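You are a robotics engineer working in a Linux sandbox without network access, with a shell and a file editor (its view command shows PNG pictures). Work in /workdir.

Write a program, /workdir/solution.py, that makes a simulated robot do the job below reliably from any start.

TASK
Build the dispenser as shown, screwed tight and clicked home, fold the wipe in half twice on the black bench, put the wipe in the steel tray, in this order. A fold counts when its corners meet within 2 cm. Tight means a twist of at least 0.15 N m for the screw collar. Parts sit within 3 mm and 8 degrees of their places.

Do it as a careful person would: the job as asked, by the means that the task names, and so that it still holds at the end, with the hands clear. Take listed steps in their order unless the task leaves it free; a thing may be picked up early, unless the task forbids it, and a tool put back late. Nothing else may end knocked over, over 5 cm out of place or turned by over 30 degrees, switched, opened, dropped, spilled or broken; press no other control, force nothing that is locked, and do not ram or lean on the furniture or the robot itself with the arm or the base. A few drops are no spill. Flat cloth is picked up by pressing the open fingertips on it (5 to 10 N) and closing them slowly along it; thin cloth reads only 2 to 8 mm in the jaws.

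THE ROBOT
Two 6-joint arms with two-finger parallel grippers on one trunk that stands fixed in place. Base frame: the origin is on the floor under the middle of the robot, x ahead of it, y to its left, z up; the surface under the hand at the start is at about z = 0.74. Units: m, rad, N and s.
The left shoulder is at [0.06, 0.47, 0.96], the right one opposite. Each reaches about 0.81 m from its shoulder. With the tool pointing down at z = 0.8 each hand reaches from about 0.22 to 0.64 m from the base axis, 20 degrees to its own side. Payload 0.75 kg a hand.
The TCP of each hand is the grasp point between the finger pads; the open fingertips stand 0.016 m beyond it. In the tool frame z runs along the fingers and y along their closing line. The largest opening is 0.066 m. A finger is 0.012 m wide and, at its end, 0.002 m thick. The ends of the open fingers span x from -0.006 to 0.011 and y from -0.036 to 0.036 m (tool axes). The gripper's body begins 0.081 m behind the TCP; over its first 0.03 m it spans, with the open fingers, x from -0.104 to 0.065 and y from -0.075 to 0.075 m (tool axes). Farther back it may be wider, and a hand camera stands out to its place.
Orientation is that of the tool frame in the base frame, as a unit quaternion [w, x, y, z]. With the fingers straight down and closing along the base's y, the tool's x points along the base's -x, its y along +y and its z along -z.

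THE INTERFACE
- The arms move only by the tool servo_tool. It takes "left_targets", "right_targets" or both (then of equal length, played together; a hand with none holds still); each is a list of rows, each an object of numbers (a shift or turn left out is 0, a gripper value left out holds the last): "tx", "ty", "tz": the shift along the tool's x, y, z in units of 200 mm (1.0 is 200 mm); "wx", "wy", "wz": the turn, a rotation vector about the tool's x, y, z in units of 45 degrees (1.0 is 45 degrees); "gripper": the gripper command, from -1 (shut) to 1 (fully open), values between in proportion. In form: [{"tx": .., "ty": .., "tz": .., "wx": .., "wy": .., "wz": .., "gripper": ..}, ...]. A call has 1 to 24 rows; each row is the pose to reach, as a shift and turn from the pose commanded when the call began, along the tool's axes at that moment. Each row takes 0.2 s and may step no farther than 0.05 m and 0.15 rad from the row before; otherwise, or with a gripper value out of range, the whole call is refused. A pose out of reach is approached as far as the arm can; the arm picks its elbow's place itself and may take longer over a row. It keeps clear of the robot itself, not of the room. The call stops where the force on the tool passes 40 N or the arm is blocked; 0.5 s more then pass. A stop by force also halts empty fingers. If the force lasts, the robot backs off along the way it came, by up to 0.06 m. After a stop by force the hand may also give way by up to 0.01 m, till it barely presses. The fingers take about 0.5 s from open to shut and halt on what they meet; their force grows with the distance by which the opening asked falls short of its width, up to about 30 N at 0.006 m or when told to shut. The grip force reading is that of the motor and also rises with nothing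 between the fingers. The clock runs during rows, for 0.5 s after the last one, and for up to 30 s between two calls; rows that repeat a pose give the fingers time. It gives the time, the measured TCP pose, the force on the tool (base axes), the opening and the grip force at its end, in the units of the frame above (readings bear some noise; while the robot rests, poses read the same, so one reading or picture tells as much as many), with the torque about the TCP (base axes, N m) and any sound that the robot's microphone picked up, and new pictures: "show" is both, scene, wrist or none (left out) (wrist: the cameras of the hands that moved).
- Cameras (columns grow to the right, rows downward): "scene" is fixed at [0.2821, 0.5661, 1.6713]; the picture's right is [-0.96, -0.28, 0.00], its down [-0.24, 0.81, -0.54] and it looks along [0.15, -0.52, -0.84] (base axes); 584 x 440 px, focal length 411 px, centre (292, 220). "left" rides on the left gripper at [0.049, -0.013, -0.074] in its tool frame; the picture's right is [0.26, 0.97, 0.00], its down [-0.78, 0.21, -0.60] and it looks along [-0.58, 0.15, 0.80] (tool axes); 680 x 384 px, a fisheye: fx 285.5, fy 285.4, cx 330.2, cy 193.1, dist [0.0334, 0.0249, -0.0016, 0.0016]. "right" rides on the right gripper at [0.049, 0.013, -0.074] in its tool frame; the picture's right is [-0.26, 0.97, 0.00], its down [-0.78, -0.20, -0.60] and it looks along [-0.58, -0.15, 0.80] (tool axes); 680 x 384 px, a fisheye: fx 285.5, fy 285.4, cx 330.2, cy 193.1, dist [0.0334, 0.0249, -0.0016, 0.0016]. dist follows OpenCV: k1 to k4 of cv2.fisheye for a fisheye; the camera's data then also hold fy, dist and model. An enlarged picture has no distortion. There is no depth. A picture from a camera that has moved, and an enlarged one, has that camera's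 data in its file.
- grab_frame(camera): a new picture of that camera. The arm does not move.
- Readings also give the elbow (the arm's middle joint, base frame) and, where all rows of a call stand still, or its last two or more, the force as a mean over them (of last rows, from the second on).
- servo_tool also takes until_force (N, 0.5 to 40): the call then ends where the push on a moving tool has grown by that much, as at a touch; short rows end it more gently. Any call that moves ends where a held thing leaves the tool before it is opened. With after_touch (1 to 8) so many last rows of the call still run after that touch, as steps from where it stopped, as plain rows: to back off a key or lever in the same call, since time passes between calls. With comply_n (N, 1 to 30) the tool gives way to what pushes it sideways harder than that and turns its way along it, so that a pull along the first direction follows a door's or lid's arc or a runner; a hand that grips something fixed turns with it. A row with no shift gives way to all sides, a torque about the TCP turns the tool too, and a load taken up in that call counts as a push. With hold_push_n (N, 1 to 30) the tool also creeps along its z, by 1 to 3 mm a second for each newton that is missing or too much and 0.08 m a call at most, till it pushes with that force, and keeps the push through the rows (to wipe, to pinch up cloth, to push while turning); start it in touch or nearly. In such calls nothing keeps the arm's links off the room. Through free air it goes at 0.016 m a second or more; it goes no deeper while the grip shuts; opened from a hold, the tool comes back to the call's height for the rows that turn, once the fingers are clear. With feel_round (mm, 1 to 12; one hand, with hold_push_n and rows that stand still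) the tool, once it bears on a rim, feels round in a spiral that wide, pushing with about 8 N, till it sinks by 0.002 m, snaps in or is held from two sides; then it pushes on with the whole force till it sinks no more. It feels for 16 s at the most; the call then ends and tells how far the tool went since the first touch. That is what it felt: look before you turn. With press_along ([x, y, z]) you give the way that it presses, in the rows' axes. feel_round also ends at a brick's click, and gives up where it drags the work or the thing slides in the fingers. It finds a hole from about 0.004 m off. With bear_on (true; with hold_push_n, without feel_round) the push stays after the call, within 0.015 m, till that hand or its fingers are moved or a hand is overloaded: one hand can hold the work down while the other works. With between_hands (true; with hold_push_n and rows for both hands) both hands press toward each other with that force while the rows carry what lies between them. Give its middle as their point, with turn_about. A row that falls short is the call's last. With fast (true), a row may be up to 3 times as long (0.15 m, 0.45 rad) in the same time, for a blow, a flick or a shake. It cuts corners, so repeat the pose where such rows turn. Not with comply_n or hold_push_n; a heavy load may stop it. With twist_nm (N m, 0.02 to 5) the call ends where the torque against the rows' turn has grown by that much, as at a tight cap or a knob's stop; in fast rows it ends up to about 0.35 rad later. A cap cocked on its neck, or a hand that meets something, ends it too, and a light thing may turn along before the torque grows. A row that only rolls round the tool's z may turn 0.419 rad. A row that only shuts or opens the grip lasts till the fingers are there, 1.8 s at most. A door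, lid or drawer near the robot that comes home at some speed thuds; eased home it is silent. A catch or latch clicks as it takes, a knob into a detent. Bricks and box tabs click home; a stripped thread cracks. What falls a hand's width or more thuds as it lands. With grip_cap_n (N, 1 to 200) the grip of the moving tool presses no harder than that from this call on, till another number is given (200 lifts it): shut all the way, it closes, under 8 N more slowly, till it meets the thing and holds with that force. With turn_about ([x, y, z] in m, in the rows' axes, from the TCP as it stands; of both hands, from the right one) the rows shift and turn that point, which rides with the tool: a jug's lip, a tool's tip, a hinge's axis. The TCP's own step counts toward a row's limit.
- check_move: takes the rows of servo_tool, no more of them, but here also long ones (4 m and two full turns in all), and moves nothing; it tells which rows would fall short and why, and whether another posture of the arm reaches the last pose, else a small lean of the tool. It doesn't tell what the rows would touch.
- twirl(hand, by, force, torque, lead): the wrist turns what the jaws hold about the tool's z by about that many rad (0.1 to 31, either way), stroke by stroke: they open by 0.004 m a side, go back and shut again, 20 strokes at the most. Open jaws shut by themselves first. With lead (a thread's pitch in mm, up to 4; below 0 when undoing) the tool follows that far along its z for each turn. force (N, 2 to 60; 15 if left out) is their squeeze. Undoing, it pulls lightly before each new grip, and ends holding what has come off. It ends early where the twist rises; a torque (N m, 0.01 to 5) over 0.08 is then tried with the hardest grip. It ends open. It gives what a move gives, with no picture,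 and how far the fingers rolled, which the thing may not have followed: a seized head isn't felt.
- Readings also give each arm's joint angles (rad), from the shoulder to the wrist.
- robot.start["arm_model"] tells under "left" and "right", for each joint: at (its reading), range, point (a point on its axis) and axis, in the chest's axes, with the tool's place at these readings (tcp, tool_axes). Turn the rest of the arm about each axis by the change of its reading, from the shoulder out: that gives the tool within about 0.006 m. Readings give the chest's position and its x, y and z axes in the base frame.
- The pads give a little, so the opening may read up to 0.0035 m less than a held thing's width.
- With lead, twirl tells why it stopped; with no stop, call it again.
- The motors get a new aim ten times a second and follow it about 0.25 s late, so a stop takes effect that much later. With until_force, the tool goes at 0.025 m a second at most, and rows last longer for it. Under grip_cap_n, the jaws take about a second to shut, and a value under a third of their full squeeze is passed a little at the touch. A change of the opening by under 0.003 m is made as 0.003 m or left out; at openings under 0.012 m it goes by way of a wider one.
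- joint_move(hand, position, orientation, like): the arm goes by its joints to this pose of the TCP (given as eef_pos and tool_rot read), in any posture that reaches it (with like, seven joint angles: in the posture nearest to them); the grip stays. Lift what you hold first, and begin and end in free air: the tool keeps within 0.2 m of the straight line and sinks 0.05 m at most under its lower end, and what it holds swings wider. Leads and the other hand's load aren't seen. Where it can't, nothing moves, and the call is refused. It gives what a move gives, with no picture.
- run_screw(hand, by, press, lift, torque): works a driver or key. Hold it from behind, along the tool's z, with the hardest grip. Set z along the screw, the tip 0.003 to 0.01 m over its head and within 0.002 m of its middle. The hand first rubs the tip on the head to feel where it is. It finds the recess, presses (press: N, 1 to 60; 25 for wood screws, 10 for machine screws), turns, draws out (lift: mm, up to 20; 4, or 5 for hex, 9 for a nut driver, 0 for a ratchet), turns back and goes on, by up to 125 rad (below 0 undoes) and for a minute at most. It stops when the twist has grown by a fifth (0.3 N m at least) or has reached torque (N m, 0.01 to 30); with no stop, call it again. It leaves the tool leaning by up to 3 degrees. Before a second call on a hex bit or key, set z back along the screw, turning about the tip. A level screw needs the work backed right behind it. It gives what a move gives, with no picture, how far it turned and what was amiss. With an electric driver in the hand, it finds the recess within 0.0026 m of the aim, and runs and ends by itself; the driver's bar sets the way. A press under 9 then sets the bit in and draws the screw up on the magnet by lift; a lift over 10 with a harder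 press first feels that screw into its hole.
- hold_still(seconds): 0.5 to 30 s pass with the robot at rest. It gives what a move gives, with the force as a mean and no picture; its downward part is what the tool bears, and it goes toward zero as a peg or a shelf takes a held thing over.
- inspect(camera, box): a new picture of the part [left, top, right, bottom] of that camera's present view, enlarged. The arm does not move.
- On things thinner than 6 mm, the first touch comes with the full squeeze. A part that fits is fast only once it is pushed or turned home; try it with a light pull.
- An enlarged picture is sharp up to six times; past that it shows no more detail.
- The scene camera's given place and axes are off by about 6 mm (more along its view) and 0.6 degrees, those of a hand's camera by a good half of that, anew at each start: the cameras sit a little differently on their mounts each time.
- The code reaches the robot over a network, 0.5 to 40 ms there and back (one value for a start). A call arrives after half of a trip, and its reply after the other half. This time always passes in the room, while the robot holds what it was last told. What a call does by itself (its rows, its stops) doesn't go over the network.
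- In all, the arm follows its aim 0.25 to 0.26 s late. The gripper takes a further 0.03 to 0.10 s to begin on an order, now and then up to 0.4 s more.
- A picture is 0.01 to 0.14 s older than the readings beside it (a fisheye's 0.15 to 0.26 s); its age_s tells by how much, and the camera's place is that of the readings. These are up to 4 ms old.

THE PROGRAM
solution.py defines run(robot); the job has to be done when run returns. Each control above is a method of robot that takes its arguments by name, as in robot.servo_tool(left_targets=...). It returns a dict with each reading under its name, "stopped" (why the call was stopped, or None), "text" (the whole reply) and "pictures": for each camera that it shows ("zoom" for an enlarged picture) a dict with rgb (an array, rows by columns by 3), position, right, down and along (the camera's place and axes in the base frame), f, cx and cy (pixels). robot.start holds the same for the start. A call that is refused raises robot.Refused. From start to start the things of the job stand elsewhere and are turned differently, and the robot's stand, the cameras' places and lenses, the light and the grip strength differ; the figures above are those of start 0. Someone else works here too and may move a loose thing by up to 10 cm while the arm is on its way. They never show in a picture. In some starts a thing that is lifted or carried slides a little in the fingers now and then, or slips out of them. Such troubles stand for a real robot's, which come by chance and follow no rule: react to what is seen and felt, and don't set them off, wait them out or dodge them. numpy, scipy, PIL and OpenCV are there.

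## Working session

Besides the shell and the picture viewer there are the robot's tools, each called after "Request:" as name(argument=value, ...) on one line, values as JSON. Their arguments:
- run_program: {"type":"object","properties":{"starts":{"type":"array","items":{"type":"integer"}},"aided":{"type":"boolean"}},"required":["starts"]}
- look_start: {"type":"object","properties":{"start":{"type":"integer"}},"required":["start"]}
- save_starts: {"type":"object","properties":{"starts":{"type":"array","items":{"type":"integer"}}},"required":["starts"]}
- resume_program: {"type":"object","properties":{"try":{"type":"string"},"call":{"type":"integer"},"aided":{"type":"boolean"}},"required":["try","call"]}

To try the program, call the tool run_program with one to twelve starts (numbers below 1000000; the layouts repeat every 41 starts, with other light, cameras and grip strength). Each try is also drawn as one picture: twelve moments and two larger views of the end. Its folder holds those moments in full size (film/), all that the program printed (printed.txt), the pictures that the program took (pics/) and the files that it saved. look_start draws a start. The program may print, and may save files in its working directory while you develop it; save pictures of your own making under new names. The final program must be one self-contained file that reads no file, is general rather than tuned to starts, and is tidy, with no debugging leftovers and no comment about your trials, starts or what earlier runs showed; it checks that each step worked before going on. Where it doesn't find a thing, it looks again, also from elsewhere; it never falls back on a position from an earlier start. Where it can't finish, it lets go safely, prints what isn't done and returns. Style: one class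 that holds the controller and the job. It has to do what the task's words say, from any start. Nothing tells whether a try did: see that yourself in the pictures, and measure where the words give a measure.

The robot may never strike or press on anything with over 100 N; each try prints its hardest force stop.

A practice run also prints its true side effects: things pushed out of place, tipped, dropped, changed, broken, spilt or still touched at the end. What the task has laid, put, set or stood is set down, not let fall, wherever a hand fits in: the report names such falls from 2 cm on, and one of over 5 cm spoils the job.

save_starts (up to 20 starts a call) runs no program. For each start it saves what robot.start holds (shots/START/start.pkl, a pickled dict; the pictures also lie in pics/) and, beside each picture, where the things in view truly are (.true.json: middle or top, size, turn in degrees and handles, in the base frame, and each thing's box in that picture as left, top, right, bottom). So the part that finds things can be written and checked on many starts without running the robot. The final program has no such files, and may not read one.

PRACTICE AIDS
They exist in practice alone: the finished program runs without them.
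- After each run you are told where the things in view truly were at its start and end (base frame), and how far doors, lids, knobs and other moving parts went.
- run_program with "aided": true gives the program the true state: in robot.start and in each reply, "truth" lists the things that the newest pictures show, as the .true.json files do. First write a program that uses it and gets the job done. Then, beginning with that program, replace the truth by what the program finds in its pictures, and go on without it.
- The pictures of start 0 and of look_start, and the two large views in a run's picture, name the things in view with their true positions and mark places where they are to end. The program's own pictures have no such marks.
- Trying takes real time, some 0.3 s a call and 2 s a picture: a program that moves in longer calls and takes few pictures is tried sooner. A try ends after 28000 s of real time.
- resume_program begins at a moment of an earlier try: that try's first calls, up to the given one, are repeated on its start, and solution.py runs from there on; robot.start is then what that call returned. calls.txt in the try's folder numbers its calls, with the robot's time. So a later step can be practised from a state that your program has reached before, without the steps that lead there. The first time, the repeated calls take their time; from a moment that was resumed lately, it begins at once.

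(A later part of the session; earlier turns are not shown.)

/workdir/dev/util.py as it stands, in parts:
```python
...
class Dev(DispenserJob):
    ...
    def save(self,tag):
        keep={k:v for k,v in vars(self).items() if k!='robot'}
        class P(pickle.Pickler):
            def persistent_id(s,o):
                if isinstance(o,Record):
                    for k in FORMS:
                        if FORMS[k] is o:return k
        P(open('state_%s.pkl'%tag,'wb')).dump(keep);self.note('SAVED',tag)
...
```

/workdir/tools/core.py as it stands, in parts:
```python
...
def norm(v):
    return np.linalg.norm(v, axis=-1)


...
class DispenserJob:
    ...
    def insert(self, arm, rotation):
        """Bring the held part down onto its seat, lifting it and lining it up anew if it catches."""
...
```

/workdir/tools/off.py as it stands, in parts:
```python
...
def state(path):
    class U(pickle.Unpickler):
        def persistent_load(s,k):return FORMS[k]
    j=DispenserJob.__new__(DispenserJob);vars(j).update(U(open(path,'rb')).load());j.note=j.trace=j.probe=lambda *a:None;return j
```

View /workdir/tmp/m.jpg

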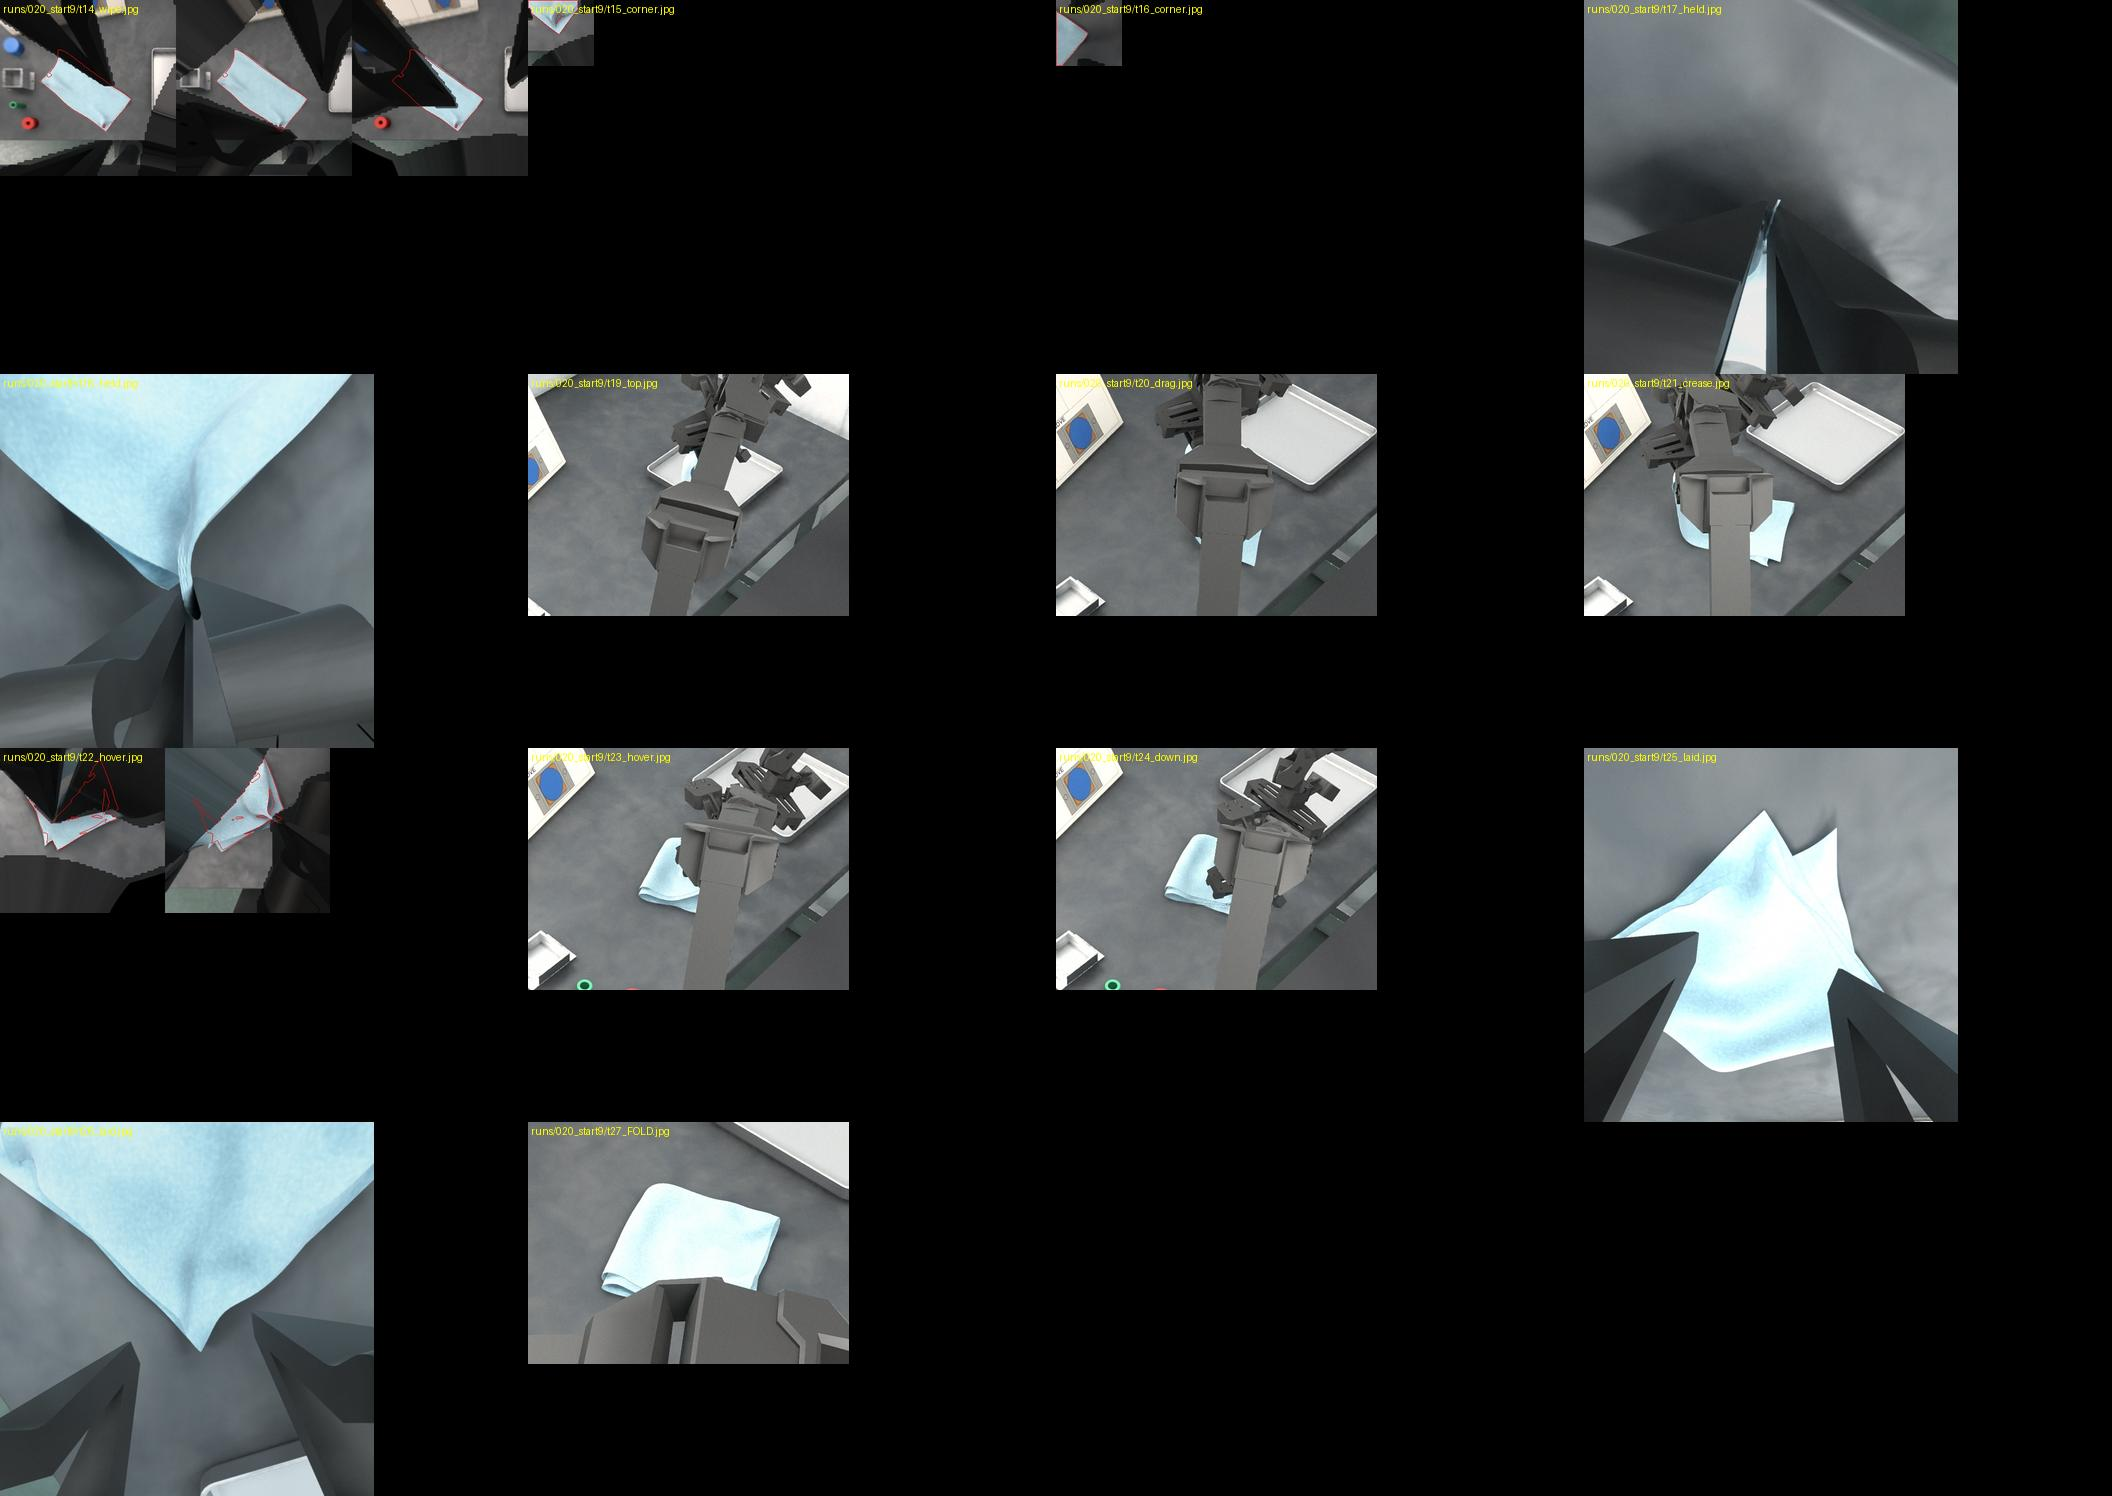

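```bash
cd /workdir; cat > tools/m.py <<'E'
import sys,re
from PIL import Image, ImageDraw
cols,w,h=map(int,sys.argv[1:4]);files=sys.argv[4:]
M=Image.new('RGB',(w*cols,h*((len(files)+cols-1)//cols)));d=ImageDraw.Draw(M)
for k,f in enumerate(files):
    i=Image.open(f).convert('RGB');s=min(w/i.width,h/i.height);i=i.resize((int(i.width*s),int(i.height*s)),Image.LANCZOS)
    M.paste(i,((k%cols)*w,(k//cols)*h));d.text(((k%cols)*w+3,(k//cols)*h+3),re.sub(r'.*start|\.jpg|\.png','',f),fill=(255,255,0))
M.save('/workdir/tmp/m.jpg',quality=90)
E
python tools/m.py 5 340 270 $(for s in 0 3 5 18; do ls runs/020_start$s/t{13,19,21,23,27}_*.jpg; done)
```

```text
(no output)
```

View /workdir/tmp/m.jpg

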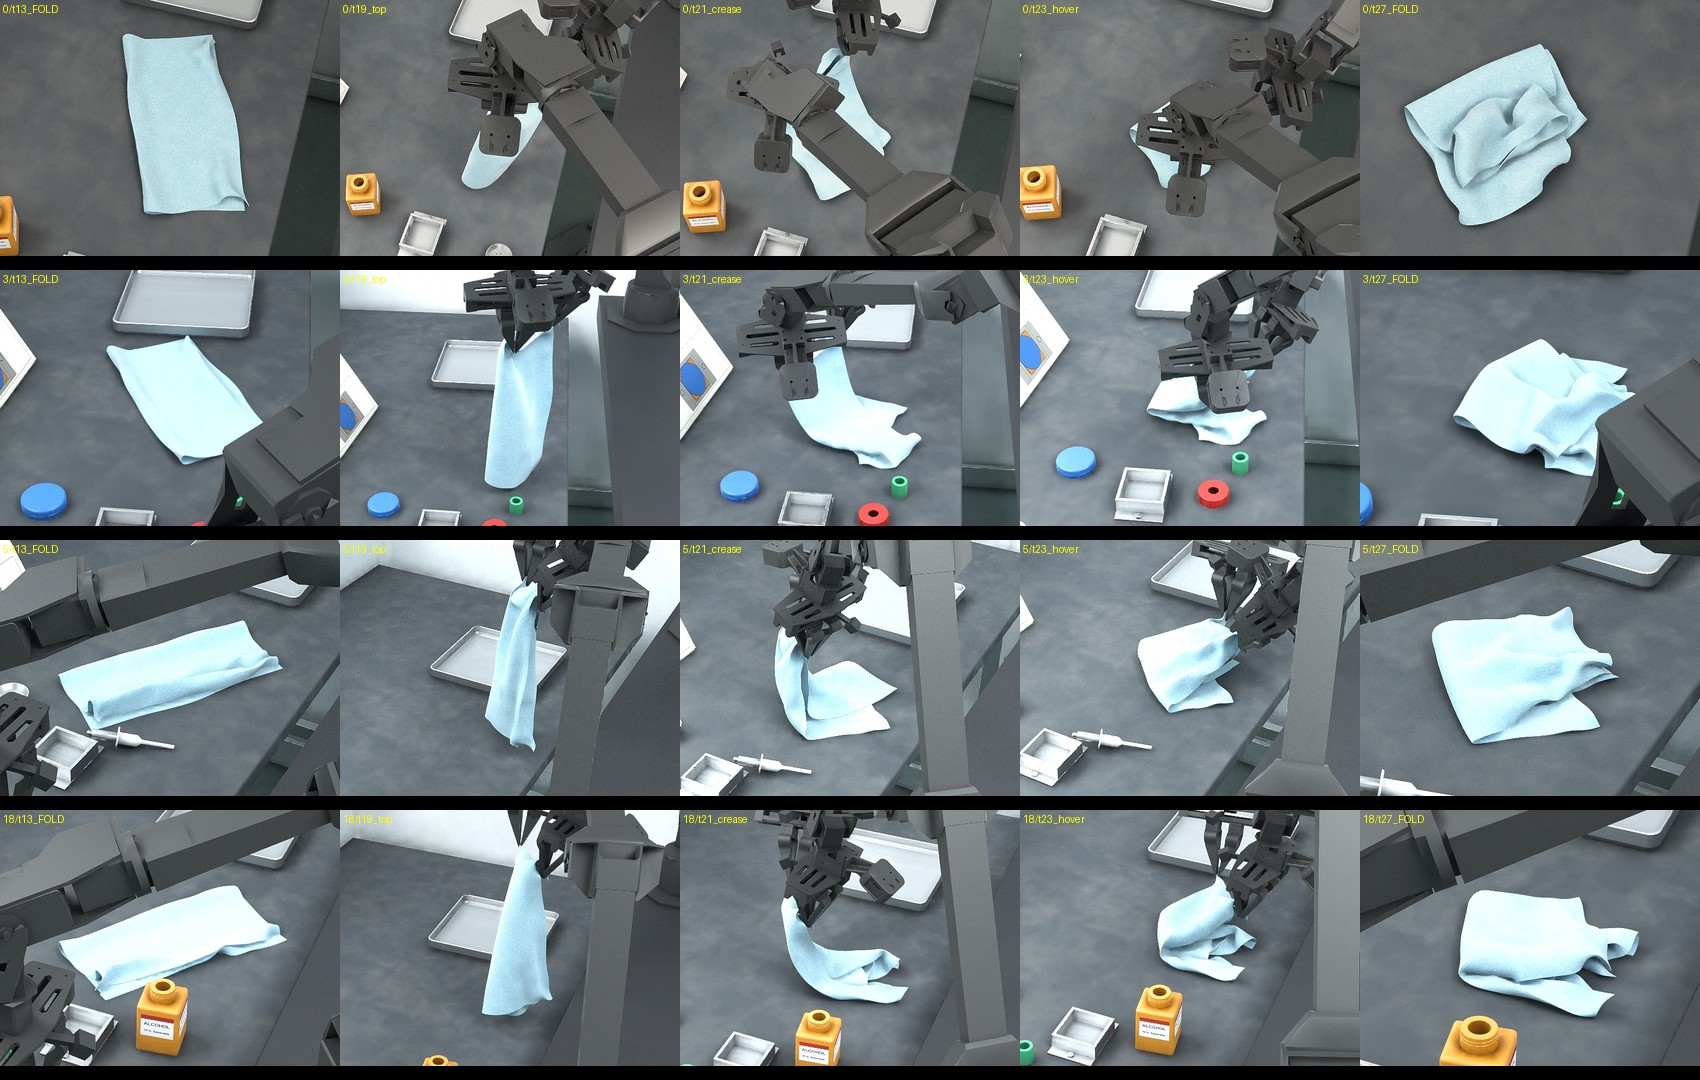

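```bash
cd /workdir
cat dev/cloth2.py | sed -n 1,60p | cut -c1-260; ls runs | grep 018; ls runs/018_start0/*.jpg | xargs -n1 basename | tr '\n' ' '
```

```text
def run(robot):
    j=Cloth(robot)
    try:main(j,robot)
    except Exception:j.note(traceback.format_exc());print(traceback.format_exc()[-200:])
def main(j,robot):
    L,R=j.arms
    w=[t for t in robot.start['truth'] if t['name']=='wipe'][0];j.wc=np.array(w['centre']);own=j.own=np.array(w['own_corners'])
    k={261:0,203:1,303:2,285:3,211:4,298:5}[int(round(own[0,0]*1000))]
    j.survey();j.save('survey')
    own[:,2]=BENCH;nl,nr,fr,fl=own;ex=unit(fl-nl+fr-nr);ey=np.cross(Z,ex)
    # inset along, inset across, closing angle from travel (toward the diagonal across the corner), opening
    a,b,ang,op=[(.014,.014,45,.060),(.008,.014,0,.036),(.014,.008,90,.036),(.014,.014,-45,.030),(.018,.014,0,.026),(.011,.011,45,.040)][k]
    j.note('STYLE',k,a,b,ang,op)
    P={};sides={'left':1,'right':-1}
    for arm,c,t in((L,fl,nl),(R,fr,nr)):
        s=sides[arm.name];p=c-ex*a-s*ey*b;q=t+ex*a-s*ey*b
        yaw,lean=j.stance(arm,p,azimuth(ex)-s*np.radians(ang),0.8);lean2=0.0
        if q[0]<0.26:q[0]=0.26
        P[arm.name]=(p,q,yaw,lean,lean2);T=j.tiptoe(p,downward(yaw,lean,yaw));j.note('stance',arm.name,yaw,lean,j.strain(arm,T))
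        j.touch_down(arm,T,op)
    j.hand(R,'down')
    j.gather(j.arms,op);j.note('WIDTH',L.width,R.width,[apply(j.tool(arm),TIP)-P[arm.name][0] for arm in j.arms]);j.hand(R,'shut');j.hand(L,'shut')
    def at(arm,s):
        p,q,yaw,l0,l1=P[arm.name];u=(1-np.cos(np.pi*s))/2
        return j.tiptoe(p+(q-p)*u+Z*(0.1*np.sin(np.pi*s)+0.012*s),downward(yaw,l0+(l1-l0)*u,yaw))
    for s0,s1,n in((0.03,0.5,14),(0.53,1,14)):
        j.drive([(arm,np.array([j.joints(arm,at(arm,s)) for s in np.linspace(s0,s1,n)]),None) for arm in j.arms],free=False);j.wipe('arc');j.note('WIDTH',L.width,R.width)
    j.note('END',[apply(j.tool(arm),TIP)-P[arm.name][1] for arm in j.arms]);j.hand(R,'end')
    for arm in j.arms:j.jaws(arm,0.04)
    j.drive([(arm,j.line(arm,shifted(j.tool(arm),Z*0.06),rows=5),None) for arm in j.arms])
    j.hand(R,'fold1');j.hand(L,'fold1');j.wipe('fold1')
    # two-layer pinches: at the corners and along the free edge
    tests=[(R,1,.014,.014,45,.060,0),(L,0,.008,.018,0,.040,0.02),(R,1,.008,.10,0,.040,0.0),(L,0,.030,.10,0,.040,0),(R,1,.018,.018,-45,.040,0),(L,0,.012,.012,45,.045,0)]
    if k%2:tests=[(L if t[0] is R else R,1-t[1],*t[2:]) for t in tests]
    for arm,i,a,b,ang,op,roll in tests:
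        own=j.own.copy();own[:,2]=BENCH;s=sides[arm.name];c=(own[i]+own[3-i])/2
        p=c+ex*a-s*ey*b
        if p[0]<0.25:continue
        yaw,lean=j.stance(arm,p,azimuth(ex)+s*np.radians(ang));Rm=downward(yaw,lean,yaw);Rm=turn(-ey*roll)@Rm
        force=[7,7,10,10,7,14][k]
        j.note('TEST',arm.name,a,b,ang,op,roll,force,'lean',lean);T=j.tiptoe(p,Rm)
        j.touch_down(arm,T,op,force);j.hand(arm,'down')
        j.gather([arm],op);w0=arm.width;j.rise(arm,0.035);j.note('WIDTH',w0,arm.width);j.hand(arm,'up');j.wipe('up',p,0.07)
        j.move(arm,shifted(T,Z*0.006),speed=0.01);j.jaws(arm,0.04);j.rise(arm,0.06);j.hand(arm,'after')
        j.travel(arm,pose((0.36,s*0.33,0.95),downward(0)))
018_start12
018_start18
018_start4
018_start7
018_start8
018_start9ls: cannot access 'runs/018_start0/*.jpg': No such file or directory
basename: missing operand
Try 'basename --help' for more information.
```

```bash
cd /workdir; sed -n 1,60p dev/cloth1.py | cut -c1-240
```

```text
np.set_printoptions(precision=4,suppress=True,linewidth=200)
def run(robot):
    j=DispenserJob(robot);L,R=j.arms;n=[0]
    sc=robot.start['pictures']['scene'];C=j.given_pose(sc)
    def snap(tag,c=(0.46,-0.08,0.78),size=0.25):
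        d=apply(inverse(C),c);u=sc['cx']+sc['f']*d[0]/d[2];v=sc['cy']+sc['f']*d[1]/d[2];h=size/d[2]*sc['f']
        r=robot.inspect(camera='scene',box=[float(x) for x in(max(0,u-h),max(0,v-h),min(584,u+h),min(440,v+h))])
        cv2.imwrite('s%02d_%s.png'%(n[0],tag),r['pictures']['zoom']['rgb'][...,::-1]);n[0]+=1
        w=[t for t in r.get('truth',[]) if t['name']=='wipe'];print(tag,w and {k:w[0][k] for k in w[0] if k not in('name','corners')});return w and w[0]
    j.drive([(L,j.line(L,pose([0.45,0.25,0.93],downward(0)),rows=8),None),(R,j.line(R,pose([0.45,-0.25,0.93],downward(0)),rows=8),None)])
    rng=np.random.default_rng(0)
    for i in range(8):
        g=pose([0.45,0.25,0.93]+rng.normal(0,0.012,3),downward(0));o=[]
        for k in range(5):
            m=j.settle(L,g,tries=1,tolerance=0.0003);o.append(np.round(m*1000,1))
            if norm(m[:2])<0.0003 and abs(m[2])<0.0015:break
        print(*o,'|',np.round(L.sag*1000),np.round(L.play*1000))
    w=[t for t in robot.start['truth'] if t['name']=='wipe'][0];nl,nr,fr,fl=np.array(w['own_corners'])
    def at(arm,p,yaw,lean):
        Rm=downward(yaw,lean,azimuth(p-arm.shoulder));return pose(p-Rm[:,2]*FINGERTIP,Rm)
    def pinch(arm,T):
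        j.move(arm,shifted(T,Z*0.05),opening=0.05);j.move(arm,shifted(T,Z*0.012))
        r=j.move(arm,shifted(T,-Z*0.02),speed=0.004,until_force=5,free=False);print('touch',r['stopped'],r['text'][-200:],apply(j.tool(arm),Z*FINGERTIP),arm.force)
        pa=(j.tool(arm)[:3,:3].T@-Z).tolist()
        rows=[{'gripper':j.grip_value(o)} for o in np.r_[0.05,0.05,0.05,0.05,np.linspace(0.05,0,11)[1:],0,0]]
        try:r=j.call('servo_tool',**{arm.name+'_targets':rows},hold_push_n=7,press_along=pa)
        except robot.Refused as e:
            print(e);r=j.call('servo_tool',**{arm.name+'_targets':rows},hold_push_n=7)
        j.forget_command(arm)
        print('pinch',r['stopped'],r['text'][-200:],apply(j.tool(arm),Z*FINGERTIP),arm.force,arm.width)
        j.move(arm,shifted(T,Z*0.015));print(arm.width,apply(j.tool(arm),Z*FINGERTIP))
    ex=unit(fl-nl);ey=unit(nl-nr)
    a={'left':fl-ex*0.025-ey*0.025,'right':fr-ex*0.025+ey*0.025};b={'left':nl+ex*0.025-ey*0.025,'right':nr+ex*0.025+ey*0.025}
    T0={}
    for arm in j.arms:
        p=a[arm.name];T0[arm.name]=at(arm,p,azimuth(p-arm.shoulder),0.45 if arm is L else 0.25);print(j.strain(arm,T0[arm.name]));pinch(arm,T0[arm.name])
    snap('pinched')
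    for s0,s1 in((0.03,0.3),(0.3,0.6),(0.6,0.97)):
        j.drive([(arm,np.array([j.joints(arm,shifted(T0[arm.name],(b[arm.name]-a[arm.name])*(1-np.cos(np.pi*s))/2+Z*0.115*np.sin(np.pi*s))) for s in np.linspace(s0,s1,12)]),None) for arm in j.arms]);snap('arc')
    for arm in j.arms:j.jaws(arm,0.03)
    snap('open')
    j.drive([(arm,j.line(arm,shifted(j.tool(arm),Z*0.08),rows=6),None) for arm in j.arms])
    j.drive([(L,j.line(L,pose([0.4,0.55,0.93],downward(0)),rows=16),None),(R,j.line(R,pose([0.4,-0.35,0.93],downward(0)),rows=16),None)])
    w=snap('fold1',(0.4,-0.03,0.74),0.18)
    p=nl+ex*0.075-ey*0.025;q=nr+ex*0.075+ey*0.025
    j.move(R,shifted(at(R,p,np.pi/2,0.45),Z*0.1));T=at(R,p,azimuth(p-R.shoulder),0.45);pinch(R,T);snap('pinch2')
    for s0,s1 in((0.03,0.3),(0.3,0.6),(0.6,0.97)):
        j.drive([(R,np.array([j.joints(R,shifted(T,(q-p)*(1-np.cos(np.pi*s))/2+Z*0.115*np.sin(np.pi*s))) for s in np.linspace(s0,s1,12)]),None)]);snap('arc',(0.4,-0.03,0.78),0.18)
    j.jaws(R,0.03);j.move(R,shifted(j.tool(R),Z*0.08));j.move(R,pose([0.4,-0.35,0.93],downward(0)));w=snap('fold2',(0.38,-0.1,0.74),0.12)
    p=nr+ex*0.075+ey*0.03;T=at(R,p,np.pi/2,0.0);j.move(R,shifted(T,Z*0.1));pinch(R,T);j.move(R,shifted(T,Z*0.17),speed=0.015);snap('lift',(0.38,-0.15,0.8),0.15)
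    j.move(R,pose([0.46,-0.27,0.92],T[:3,:3]),speed=0.015);j.move(R,pose([0.46,-0.28,0.87],T[:3,:3]),speed=0.015);snap('over',(0.45,-0.3,0.8),0.15)
    j.move(R,pose([0.46,-0.385,0.775],T[:3,:3]),speed=0.01);snap('down',(0.45,-0.3,0.8),0.15)
    j.jaws(R,0.04);j.move(R,shifted(j.tool(R),Z*0.1));j.move(R,pose([0.3,-0.55,0.93],downward(0)));snap('end',(0.46,-0.33,0.75),0.14)
```

```bash
cd /workdir; ls runs/018_start9/*.jpg | xargs -n1 basename | head -12 | tr '\n' ' '; grep -h STYLE runs/018_start*/log.txt; python tools/m.py 6 290 250 $(for s in 12 18 4 7 8 9; do ls runs/018_start$s/t0{5,6,8}_*.jpg; done)
```

```text
t00_down.jpg t01_shut.jpg t02_shut.jpg t03_arc.jpg t04_arc.jpg t05_end.jpg t06_fold1.jpg t07_fold1.jpg t08_fold1.jpg t09_down.jpg t10_up.jpg t11_up.jpg 48 76s STYLE 1 0.0080 0.0140 0 0.0360
48 75s STYLE 5 0.0110 0.0110 45 0.0400
48 75s STYLE 3 0.0140 0.0140 -45 0.0300
48 75s STYLE 0 0.0140 0.0140 45 0.0600
48 74s STYLE 4 0.0180 0.0140 0 0.0260
48 75s STYLE 2 0.0140 0.0080 90 0.0360xargs: basename: terminated by signal 13
ls: cannot access 'runs/018_start18/t05_*.jpg': No such file or directory
ls: cannot access 'runs/018_start18/t06_*.jpg': No such file or directory
ls: cannot access 'runs/018_start18/t08_*.jpg': No such file or directory
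```

View /workdir/tmp/m.jpg

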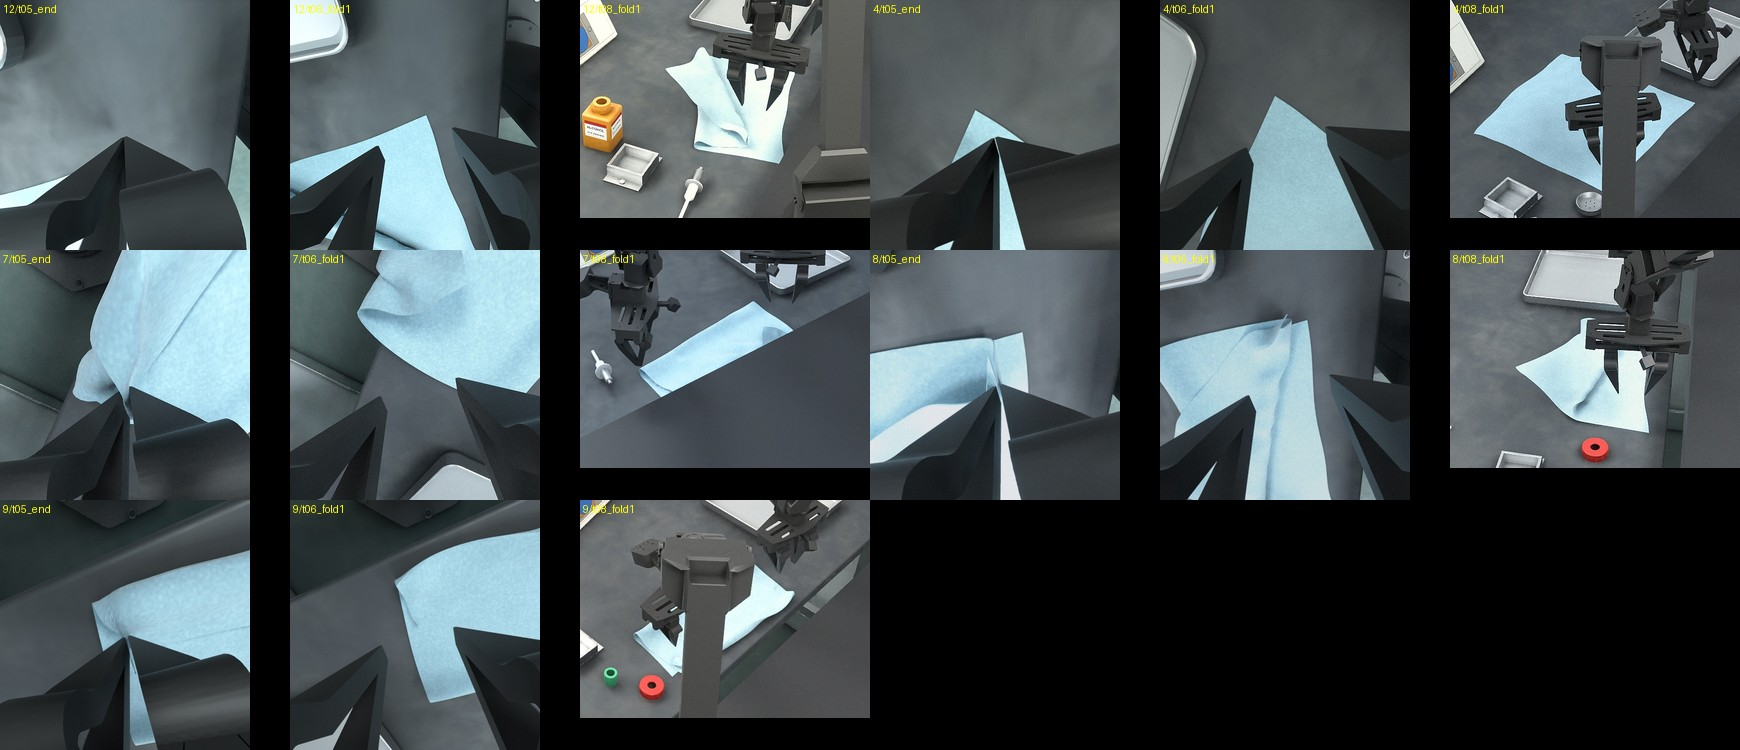

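```bash
cd /workdir; cat > tmp/d1.py <<'E'
import re,numpy as np
def nums(l): return np.array([[int(x) for x in m.split()] for m in re.findall(r'\((-?\d+ -?\d+ -?\d+)\)',l)],float)
for s in (0,3,5,9,18):
    L=open(f'runs/020_start{s}/log.txt').read().split('\n')
    i=[k for k,l in enumerate(L) if 'WIPE down' in l][0];tips=nums(L[i-1]);down=nums(L[i]);fold=nums([l for l in L if 'WIPE FOLD' in l][0]);P=nums([l for l in L if 'PLAN' in l][0])
    ex=P[3]-P[0];ex/=np.linalg.norm(ex);ey=P[0]-P[1];ey/=np.linalg.norm(ey)
    st=[l.split('stance')[1] for l in L if 'stance' in l][:2];w=[l for l in L if 'WIDTH' in l][0].split()[3:5]
    for k,sg in((0,1),(1,-1)):
        B=np.array([-ex,sg*ey,[0,0,1]])
        print(s,st[k],w[k],'tipz',tips[k,2],'held',(B@(down[k]-tips[k])).round(),'laid',(B@(fold[k]-tips[k]*[1,1,0])).round(),'low',(B@(fold[3-k]-tips[k]*[1,1,0])).round())
E
python tmp/d1.py;python tools/m.py 6 280 280 $(for s in 0 3 5 9 18; do ls runs/020_start$s/t{03,04,11,12}_*.jpg; done) runs/020_start9/t3[0134]*.jpg
```

```text
0  left (323 108 0) yaw -48 lean 0.1 0.0025 tipz 8.0 held [8. 9. 4.] laid [22. 12.  6.] low [16. 16.  1.]
0  right (311 -159 0) yaw 42 lean 0.0 0.0040 tipz 8.0 held [ 5.  2. -4.] laid [17.  3.  1.] low [16. 18.  1.]
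3  left (345 114 0) yaw -45 lean 0.1 0.0018 tipz 5.0 held [ 7.  6. 12.] laid [11. 13.  5.] low [14. 13.  1.]
3  right (349 -147 0) yaw 45 lean 0.0 0.0022 tipz 2.0 held [7. 8. 1.] laid [10.  7.  2.] low [13. 18.  1.]
5  left (376 155 0) yaw -47 lean 0.0 0.0017 tipz 6.0 held [-2.  0. 16.] laid [14.  1. 12.] low [12. 17.  1.]
5  right (369 -112 0) yaw 43 lean -0.1 0.0017 tipz 2.0 held [6. 2. 0.] laid [15.  3.  2.] low [21.  7.  1.]
9  left (320 190 0) yaw -52 lean 0.0 0.0015 tipz 5.0 held [ 9.  9. -1.] laid [17.  9.  1.] low [13. 20.  1.]
9  right (293 -77 0) yaw 39 lean -0.1 0.0034 tipz 7.0 held [ 1.  1. -6.] laid [8. 7. 2.] low [15. 18.  1.]
18  left (316 138 0) yaw -44 lean 0.0 0.0017 tipz 7.0 held [ 8. 10.  6.] laid [ 6. 23.  7.] low [10. 18.  1.]
18  right (321 -129 0) yaw 46 lean -0.1 0.0017 tipz 3.0 held [ 4.  3. -2.] laid [20.  1.  2.] low [34. -0.  1.]
```

View /workdir/tmp/m.jpg

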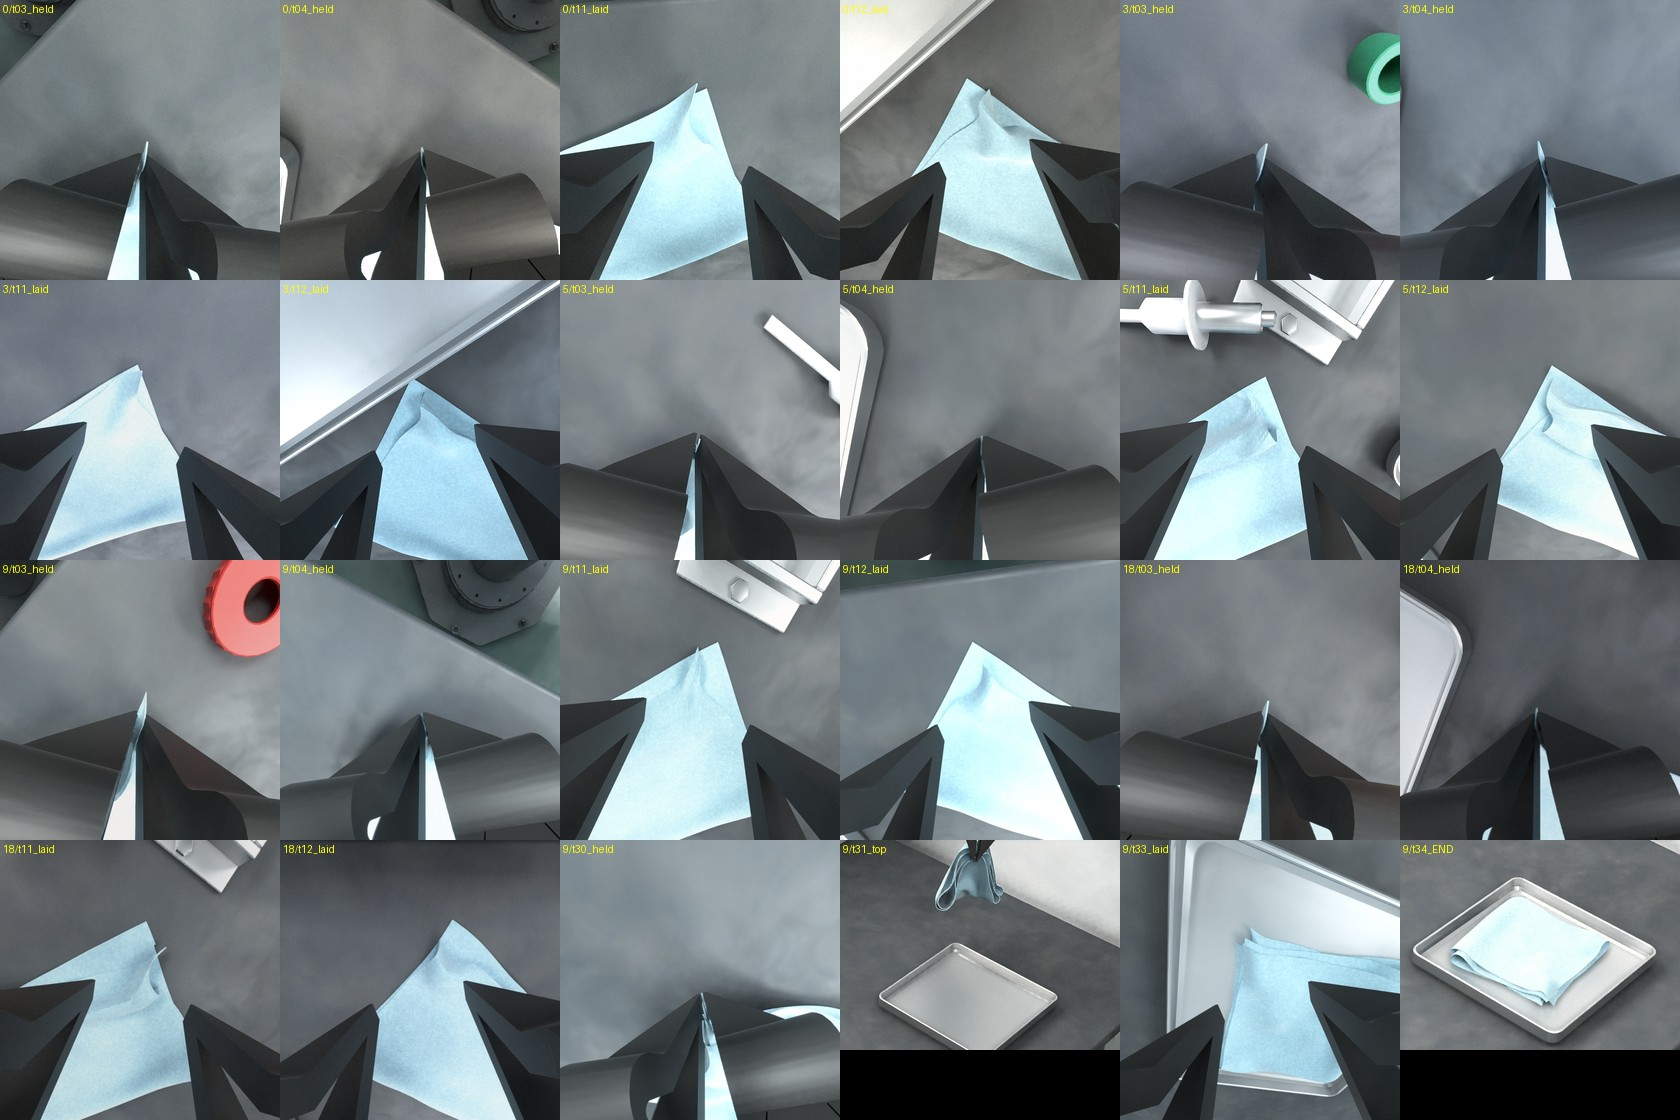

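```bash
cd /workdir; cat > tmp/d2.py <<'E'
import re,numpy as np
def nums(l): return np.array([[int(x) for x in m.split()] for m in re.findall(r'\((-?\d+ -?\d+ -?\d+)\)',l)],float)
for s in (0,3,5,9,18):
    L=open(f'runs/020_start{s}/log.txt').read().split('\n');P=nums([l for l in L if 'PLAN' in l][0])
    ex=P[3]-P[0];ex/=np.linalg.norm(ex);ey=P[0]-P[1];ey/=np.linalg.norm(ey);B=np.array([ex,ey,[0,0,1]]);o=P[:2].mean(0)
    print(s,*[(t,((nums([l for l in L if 'WIPE '+t in l][0])[2:]-o)@B.T).round().astype(int).tolist()) for t in('top','drag','crease','hover','FOLD')])
E
python tmp/d2.py; grep -h 'WIPE' runs/018_start{7,9}/log.txt | grep -E 'down|arc|fold1|end' | cut -c1-110 | awk 'NR<=7'; cat tmp/c1.py | head -20; cat tmp/c2.py; python - <<'E'
import sys;sys.path.insert(0,'/workdir/tools')
from off import *
j=state('/workdir/runs/020_start9/state_survey.pkl');print(j.left.limits,j.left.lengths,j.left.shoulder,j.right.shoulder)
E
```

```text
0 ('top', [[-34, -148, 11], [7, 150, 24]]) ('drag', [[-24, -148, 1], [11, 153, 1]]) ('crease', [[-19, -149, 1], [8, 153, 1]]) ('hover', [[-19, -149, 1], [8, 153, 1]]) ('FOLD', [[-19, -149, 1], [8, 153, 1]])
3 ('top', [[-14, -154, 13], [-48, 140, 15]]) ('drag', [[-9, -154, 1], [-21, 139, 1]]) ('crease', [[-17, -158, 1], [-15, 138, 1]]) ('hover', [[-17, -158, 1], [-15, 138, 1]]) ('FOLD', [[-17, -160, 1], [-13, 139, 1]])
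5 ('top', [[-50, -155, 37], [9, 139, 32]]) ('drag', [[6, -152, 1], [8, 150, 1]]) ('crease', [[11, -150, 1], [7, 152, 1]]) ('hover', [[9, -151, 1], [8, 152, 1]]) ('FOLD', [[5, -147, 1], [10, 153, 1]])
9 ('top', [[-21, -146, 9], [-13, 154, 23]]) ('drag', [[-20, -147, 1], [-4, 155, 1]]) ('crease', [[-16, -146, 1], [-6, 156, 1]]) ('hover', [[-16, -146, 1], [-6, 156, 1]]) ('FOLD', [[-15, -146, 1], [-6, 157, 1]])
18 ('top', [[-39, -143, 5], [-6, 154, 19]]) ('drag', [[-30, -141, 1], [10, 153, 1]]) ('crease', [[-27, -142, 1], [12, 153, 1]]) ('hover', [[-28, -142, 1], [13, 153, 1]]) ('FOLD', [[-45, -126, 1], [18, 155, 1]])
65 120s WIPE down ((265 145 1) (278 -158 1) (582 -151 1) (568 152 1)) 0.7410 1.0000 #0
70 128s WIPE arc ((257 138 1) (295 -163 1) (564 -142 11) (536 142 5)) 0.7640 0.8800 {} #3
72 132s WIPE arc ((252 146 1) (275 -157 1) (302 -147 2) (276 137 17)) 0.7820 0.4000 {} #4
73 132s WIPE end ((252 146 1) (275 -157 1) (302 -147 2) (276 137 17)) 0.7820 0.4000 #5
77 136s WIPE fold1 ((242 132 0) (279 -169 1) (280 -108 33) (228 88 -118)) 0.7740 0.4100 #6
78 136s WIPE fold1 ((242 132 0) (280 -169 1) (275 -105 35) (228 88 -118)) 0.7770 0.4100 #7
79 136s WIPE fold1 ((242 132 0) (280 -169 1) (266 -100 37) (226 87 -119)) 0.7790 0.4100 {} #8
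import sys,glob,re;sys.path.insert(0,'tools')
from off import *
def world(d,built=True):
    j=state(d+'/state_survey.pkl');j.wipe=np.array([j.places[f'corner {i}'].pose[:3,3] for i in range(4)]);j.wipe[:,2]=BENCH
    if built:
        for name in STEPS:j.set_place(name,j.seats(name)[0])
    return j
def show(h):return '%.1f way%4.0f '%(h.cost,np.degrees(h.way))+' '.join('%s(%.2f,%.2f) y%4.0f l%.1f'%(s.arm.name[0],*s.point[:2],np.degrees(wrap(s.yaw)),s.lean) for s in h.stances)
if __name__=='__main__':
  for d in ['runs/013_start1','runs/013_start13','runs/013_start47','runs/013_start53','runs/013_start5','runs/013_start8']:
    j=world(d);t=time.time();cloud=j.obstacles();print(d)
    for h in j.holds(j.wipe,cloud):print('   ',show(h))
    n=j.places['nest'].pose[:3,3];x=n[0]-0.207+0.05;y=min(0,n[1]-0.27)
    c=np.array([[x,y-.15,.74],[x+.15,y-.15,.74],[x+.15,y+.15,.74],[x,y+.15,.74]])
    for h in j.holds(c,cloud):print('  2',show(h))
    print(time.time()-t)
import sys;sys.path.insert(0,'tmp')
from c1 import *
def showp(p):return '%.1f at (%.2f,%.2f) way %.0f leans %s'%(p.cost,*p.place[:2,3],np.degrees(azimuth(p.place[:,0])),[[round(float(s.lean),1) for s in st] for st in p.stops]) if p.cost<np.inf else 'none'
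for d in ['runs/013_start1','runs/013_start13','runs/013_start47','runs/013_start53','runs/013_start5','runs/013_start8']:
    j=world(d);t=time.time();cloud=j.obstacles();print(d)
    h=j.holds(j.wipe,cloud)[0];print('   ',show(h));p=j.plan_fold(h,cloud,True);print('   ',showp(p),time.time()-t)
    if p.cost==np.inf:continue
    h=j.holds(p.corners,cloud)[0];print('   ',show(h));p=j.plan_fold(h,cloud,False);print('   ',showp(p),time.time()-t)
[[-3.0543  3.0543]
 [-1.8151  1.2217]
 [ 0.0349  3.1067]
 [-3.0543  3.0543]
 [-1.8326  2.1991]
 [-3.0543  3.0543]] [0.3059 0.2999 0.1997] [0.06   0.4701 0.96  ] [ 0.06   -0.4699  0.96  ]
```

```bash
cd /workdir; cat tools/lay.py | head -20; python tools/lay.py | cut -c1-200 | head -24
```

```text
import json,pickle,glob,os
for s in sorted(int(os.path.basename(d)) for d in glob.glob('shots/*')):
    T={}
    for c in ['scene','left','right']:
        for t in json.load(open(f'shots/{s}/pics/000_{c}.true.json'))['things']: T[t['name']]=t
    st=pickle.load(open(f'shots/{s}/start.pkl','rb'))
    o=f'{s:2d} '
    for n,k in [('dispenser bottle','bot'),('dispenser pump','pump'),('travel lock sleeve','sl'),('screw collar','col'),('pump dish','dish'),('dust cover','cov'),('pump stand','st'),('wipe','w'),('steel tray','tr')]:
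        t=T.get(n)
        if t is None: o+=f'{k} None '; continue
        o+=f"{k} {t['centre'][0]:.2f},{t['centre'][1]:.2f}"
        if k in('bot','pump','tr'): o+=f" y{t['yaw']:.0f}"
        if t.get('tilt'): o+=f" T{t['tilt']}"
        o+=' | '
    print(o, T['black bench']['top'],T['black bench']['yaw'])
 0 bot 0.59,0.21 y-68 | pump 0.66,0.36 y157 T81 | sl 0.44,0.38 | col 0.51,0.38 | dish 0.32,0.24 | cov 0.35,0.38 | st 0.58,0.39 | w 0.46,-0.04 | tr 0.46,-0.34 y-90 |  [0.602, 0.0, 0.74] -90.0
 1 bot 0.46,0.36 y-137 | pump 0.51,0.12 y75 T81 | sl 0.38,0.37 | col 0.59,0.17 | dish 0.44,0.44 | cov 0.32,0.27 | st 0.58,0.39 | w 0.44,-0.04 | tr 0.46,-0.34 y-90 |  [0.602, 0.0, 0.74] -90.0
 2 bot 0.44,0.38 y32 | pump 0.58,0.51 y17 T81 | sl 0.43,0.30 | col 0.70,0.19 | dish 0.42,0.20 | cov 0.75,0.50 | st 0.64,0.39 | w 0.50,-0.03 | tr None  [0.652, 0.0, 0.74] -90.0
 3 bot 0.49,0.41 y-89 | pump 0.34,0.50 y-64 T81 | sl 0.34,0.18 | col 0.37,0.24 | dish 0.35,0.36 | cov 0.57,0.19 | st 0.58,0.39 | w 0.49,-0.02 | tr 0.46,-0.34 y-90 |  [0.602, 0.0, 0.74] -90.0
 4 bot 0.49,0.53 y21 | pump 0.38,0.30 y-46 T81 | sl 0.38,0.53 | col 0.57,0.28 | dish 0.30,0.18 | cov 0.44,0.42 | st 0.54,0.39 | w 0.45,-0.02 | tr 0.41,-0.34 y-90 |  [0.552, 0.0, 0.74] -90.0
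 5 bot 0.33,0.37 y-122 | pump 0.41,0.23 y114 T81 | sl 0.51,0.43 | col 0.55,0.35 | dish 0.59,0.23 | cov 0.53,0.53 | st 0.58,0.44 | w 0.51,0.01 | tr 0.46,-0.28 y-90 |  [0.602, 0.05, 0.74] -90.0
 6 bot 0.42,0.24 y115 | pump 0.49,0.15 y-109 T84 | sl 0.51,0.01 | col 0.53,0.30 | dish 0.37,0.34 | cov 0.56,0.17 | st 0.64,0.24 | w 0.56,-0.19 | tr None  [0.652, -0.15, 0.74] -90.0
 7 bot 0.40,0.34 y103 | pump 0.37,0.18 y-102 T81 | sl 0.32,0.35 | col 0.31,0.42 | dish 0.55,0.18 | cov 0.55,0.26 | st 0.58,0.39 | w 0.43,-0.01 | tr 0.46,-0.34 y-90 |  [0.602, 0.0, 0.74] -90.0
 8 bot 0.32,0.52 y151 | pump 0.60,0.22 y102 T81 | sl 0.60,0.17 | col 0.31,0.22 | dish 0.62,0.35 | cov 0.41,0.45 | st 0.54,0.44 | w 0.39,0.02 | tr 0.41,-0.28 y-90 |  [0.552, 0.05, 0.74] -90.0
 9 bot 0.40,0.44 y77 | pump 0.65,0.47 y177 T81 | sl 0.37,0.29 | col 0.31,0.26 | dish 0.51,0.48 | cov 0.59,0.32 | st 0.58,0.44 | w 0.45,0.04 | tr 0.46,-0.28 y-90 |  [0.602, 0.05, 0.74] -90.0
10 bot 0.30,0.48 y58 | pump 0.44,0.23 y129 T81 | sl 0.69,0.43 | col 0.25,0.22 | dish 0.34,0.22 | cov 0.29,0.32 | st 0.54,0.44 | w 0.46,0.01 | tr 0.41,-0.28 y-90 |  [0.552, 0.05, 0.74] -90.0
11 bot 0.41,0.27 y89 | pump 0.56,0.36 y-143 T81 | sl 0.42,0.40 | col 0.26,0.33 | dish 0.33,0.08 | cov 0.33,0.22 | st 0.54,0.29 | w 0.47,-0.10 | tr 0.41,-0.43 y-90 |  [0.552, -0.1, 0.74] -90.0
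12 bot 0.49,0.25 y-178 | pump 0.30,0.32 y6 T81 | sl 0.71,0.49 | col 0.39,0.55 | dish 0.48,0.53 | cov 0.36,0.46 | st 0.54,0.44 | w 0.38,0.01 | tr 0.41,-0.28 y-90 |  [0.552, 0.05, 0.74] -90.0
13 bot 0.57,0.31 y61 | pump 0.66,0.10 y50 T81 | sl 0.42,0.39 | col 0.66,0.39 | dish 0.45,0.09 | cov 0.43,0.18 | st None w 0.53,-0.13 | tr None  [0.702, -0.1, 0.74] -90.0
14 bot 0.31,0.15 y109 | pump 0.59,0.10 y-45 T81 | sl 0.46,0.38 | col 0.58,0.16 | dish 0.40,0.11 | cov 0.63,0.42 | st None w 0.51,-0.13 | tr 0.46,-0.43 y-90 |  [0.602, -0.1, 0.74] -90.0
15 bot 0.58,0.50 y72 | pump 0.36,0.17 y-93 T81 | sl 0.40,0.31 | col 0.31,0.35 | dish 0.58,0.19 | cov 0.69,0.39 | st 0.58,0.39 | w 0.47,-0.05 | tr 0.46,-0.34 y-90 |  [0.602, 0.0, 0.74] -90.0
16 bot 0.69,0.47 y1 | pump 0.35,0.53 y19 T81 | sl 0.60,0.20 | col 0.38,0.35 | dish 0.31,0.21 | cov 0.67,0.10 | st 0.58,0.39 | w 0.48,-0.03 | tr 0.46,-0.34 y-90 |  [0.602, 0.0, 0.74] -90.0
17 bot 0.37,0.39 y78 | pump 0.51,0.17 y-178 T81 | sl 0.49,0.43 | col 0.51,0.30 | dish 0.37,0.30 | cov 0.66,0.19 | st 0.58,0.34 | w 0.47,-0.10 | tr None  [0.602, -0.05, 0.74] -90.0
18 bot 0.32,0.26 y-172 | pump 0.42,0.47 y-24 T81 | sl 0.47,0.36 | col 0.56,0.26 | dish 0.32,0.40 | cov 0.55,0.35 | st 0.54,0.44 | w 0.46,0.00 | tr 0.41,-0.28 y-90 |  [0.552, 0.05, 0.74] -90.0
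19 bot 0.36,0.34 y-123 | pump 0.55,0.40 y-162 T81 | sl 0.66,0.16 | col 0.47,0.38 | dish 0.46,0.26 | cov 0.65,0.24 | st 0.64,0.39 | w 0.53,-0.06 | tr None  [0.652, 0.0, 0.74] -90.0
```

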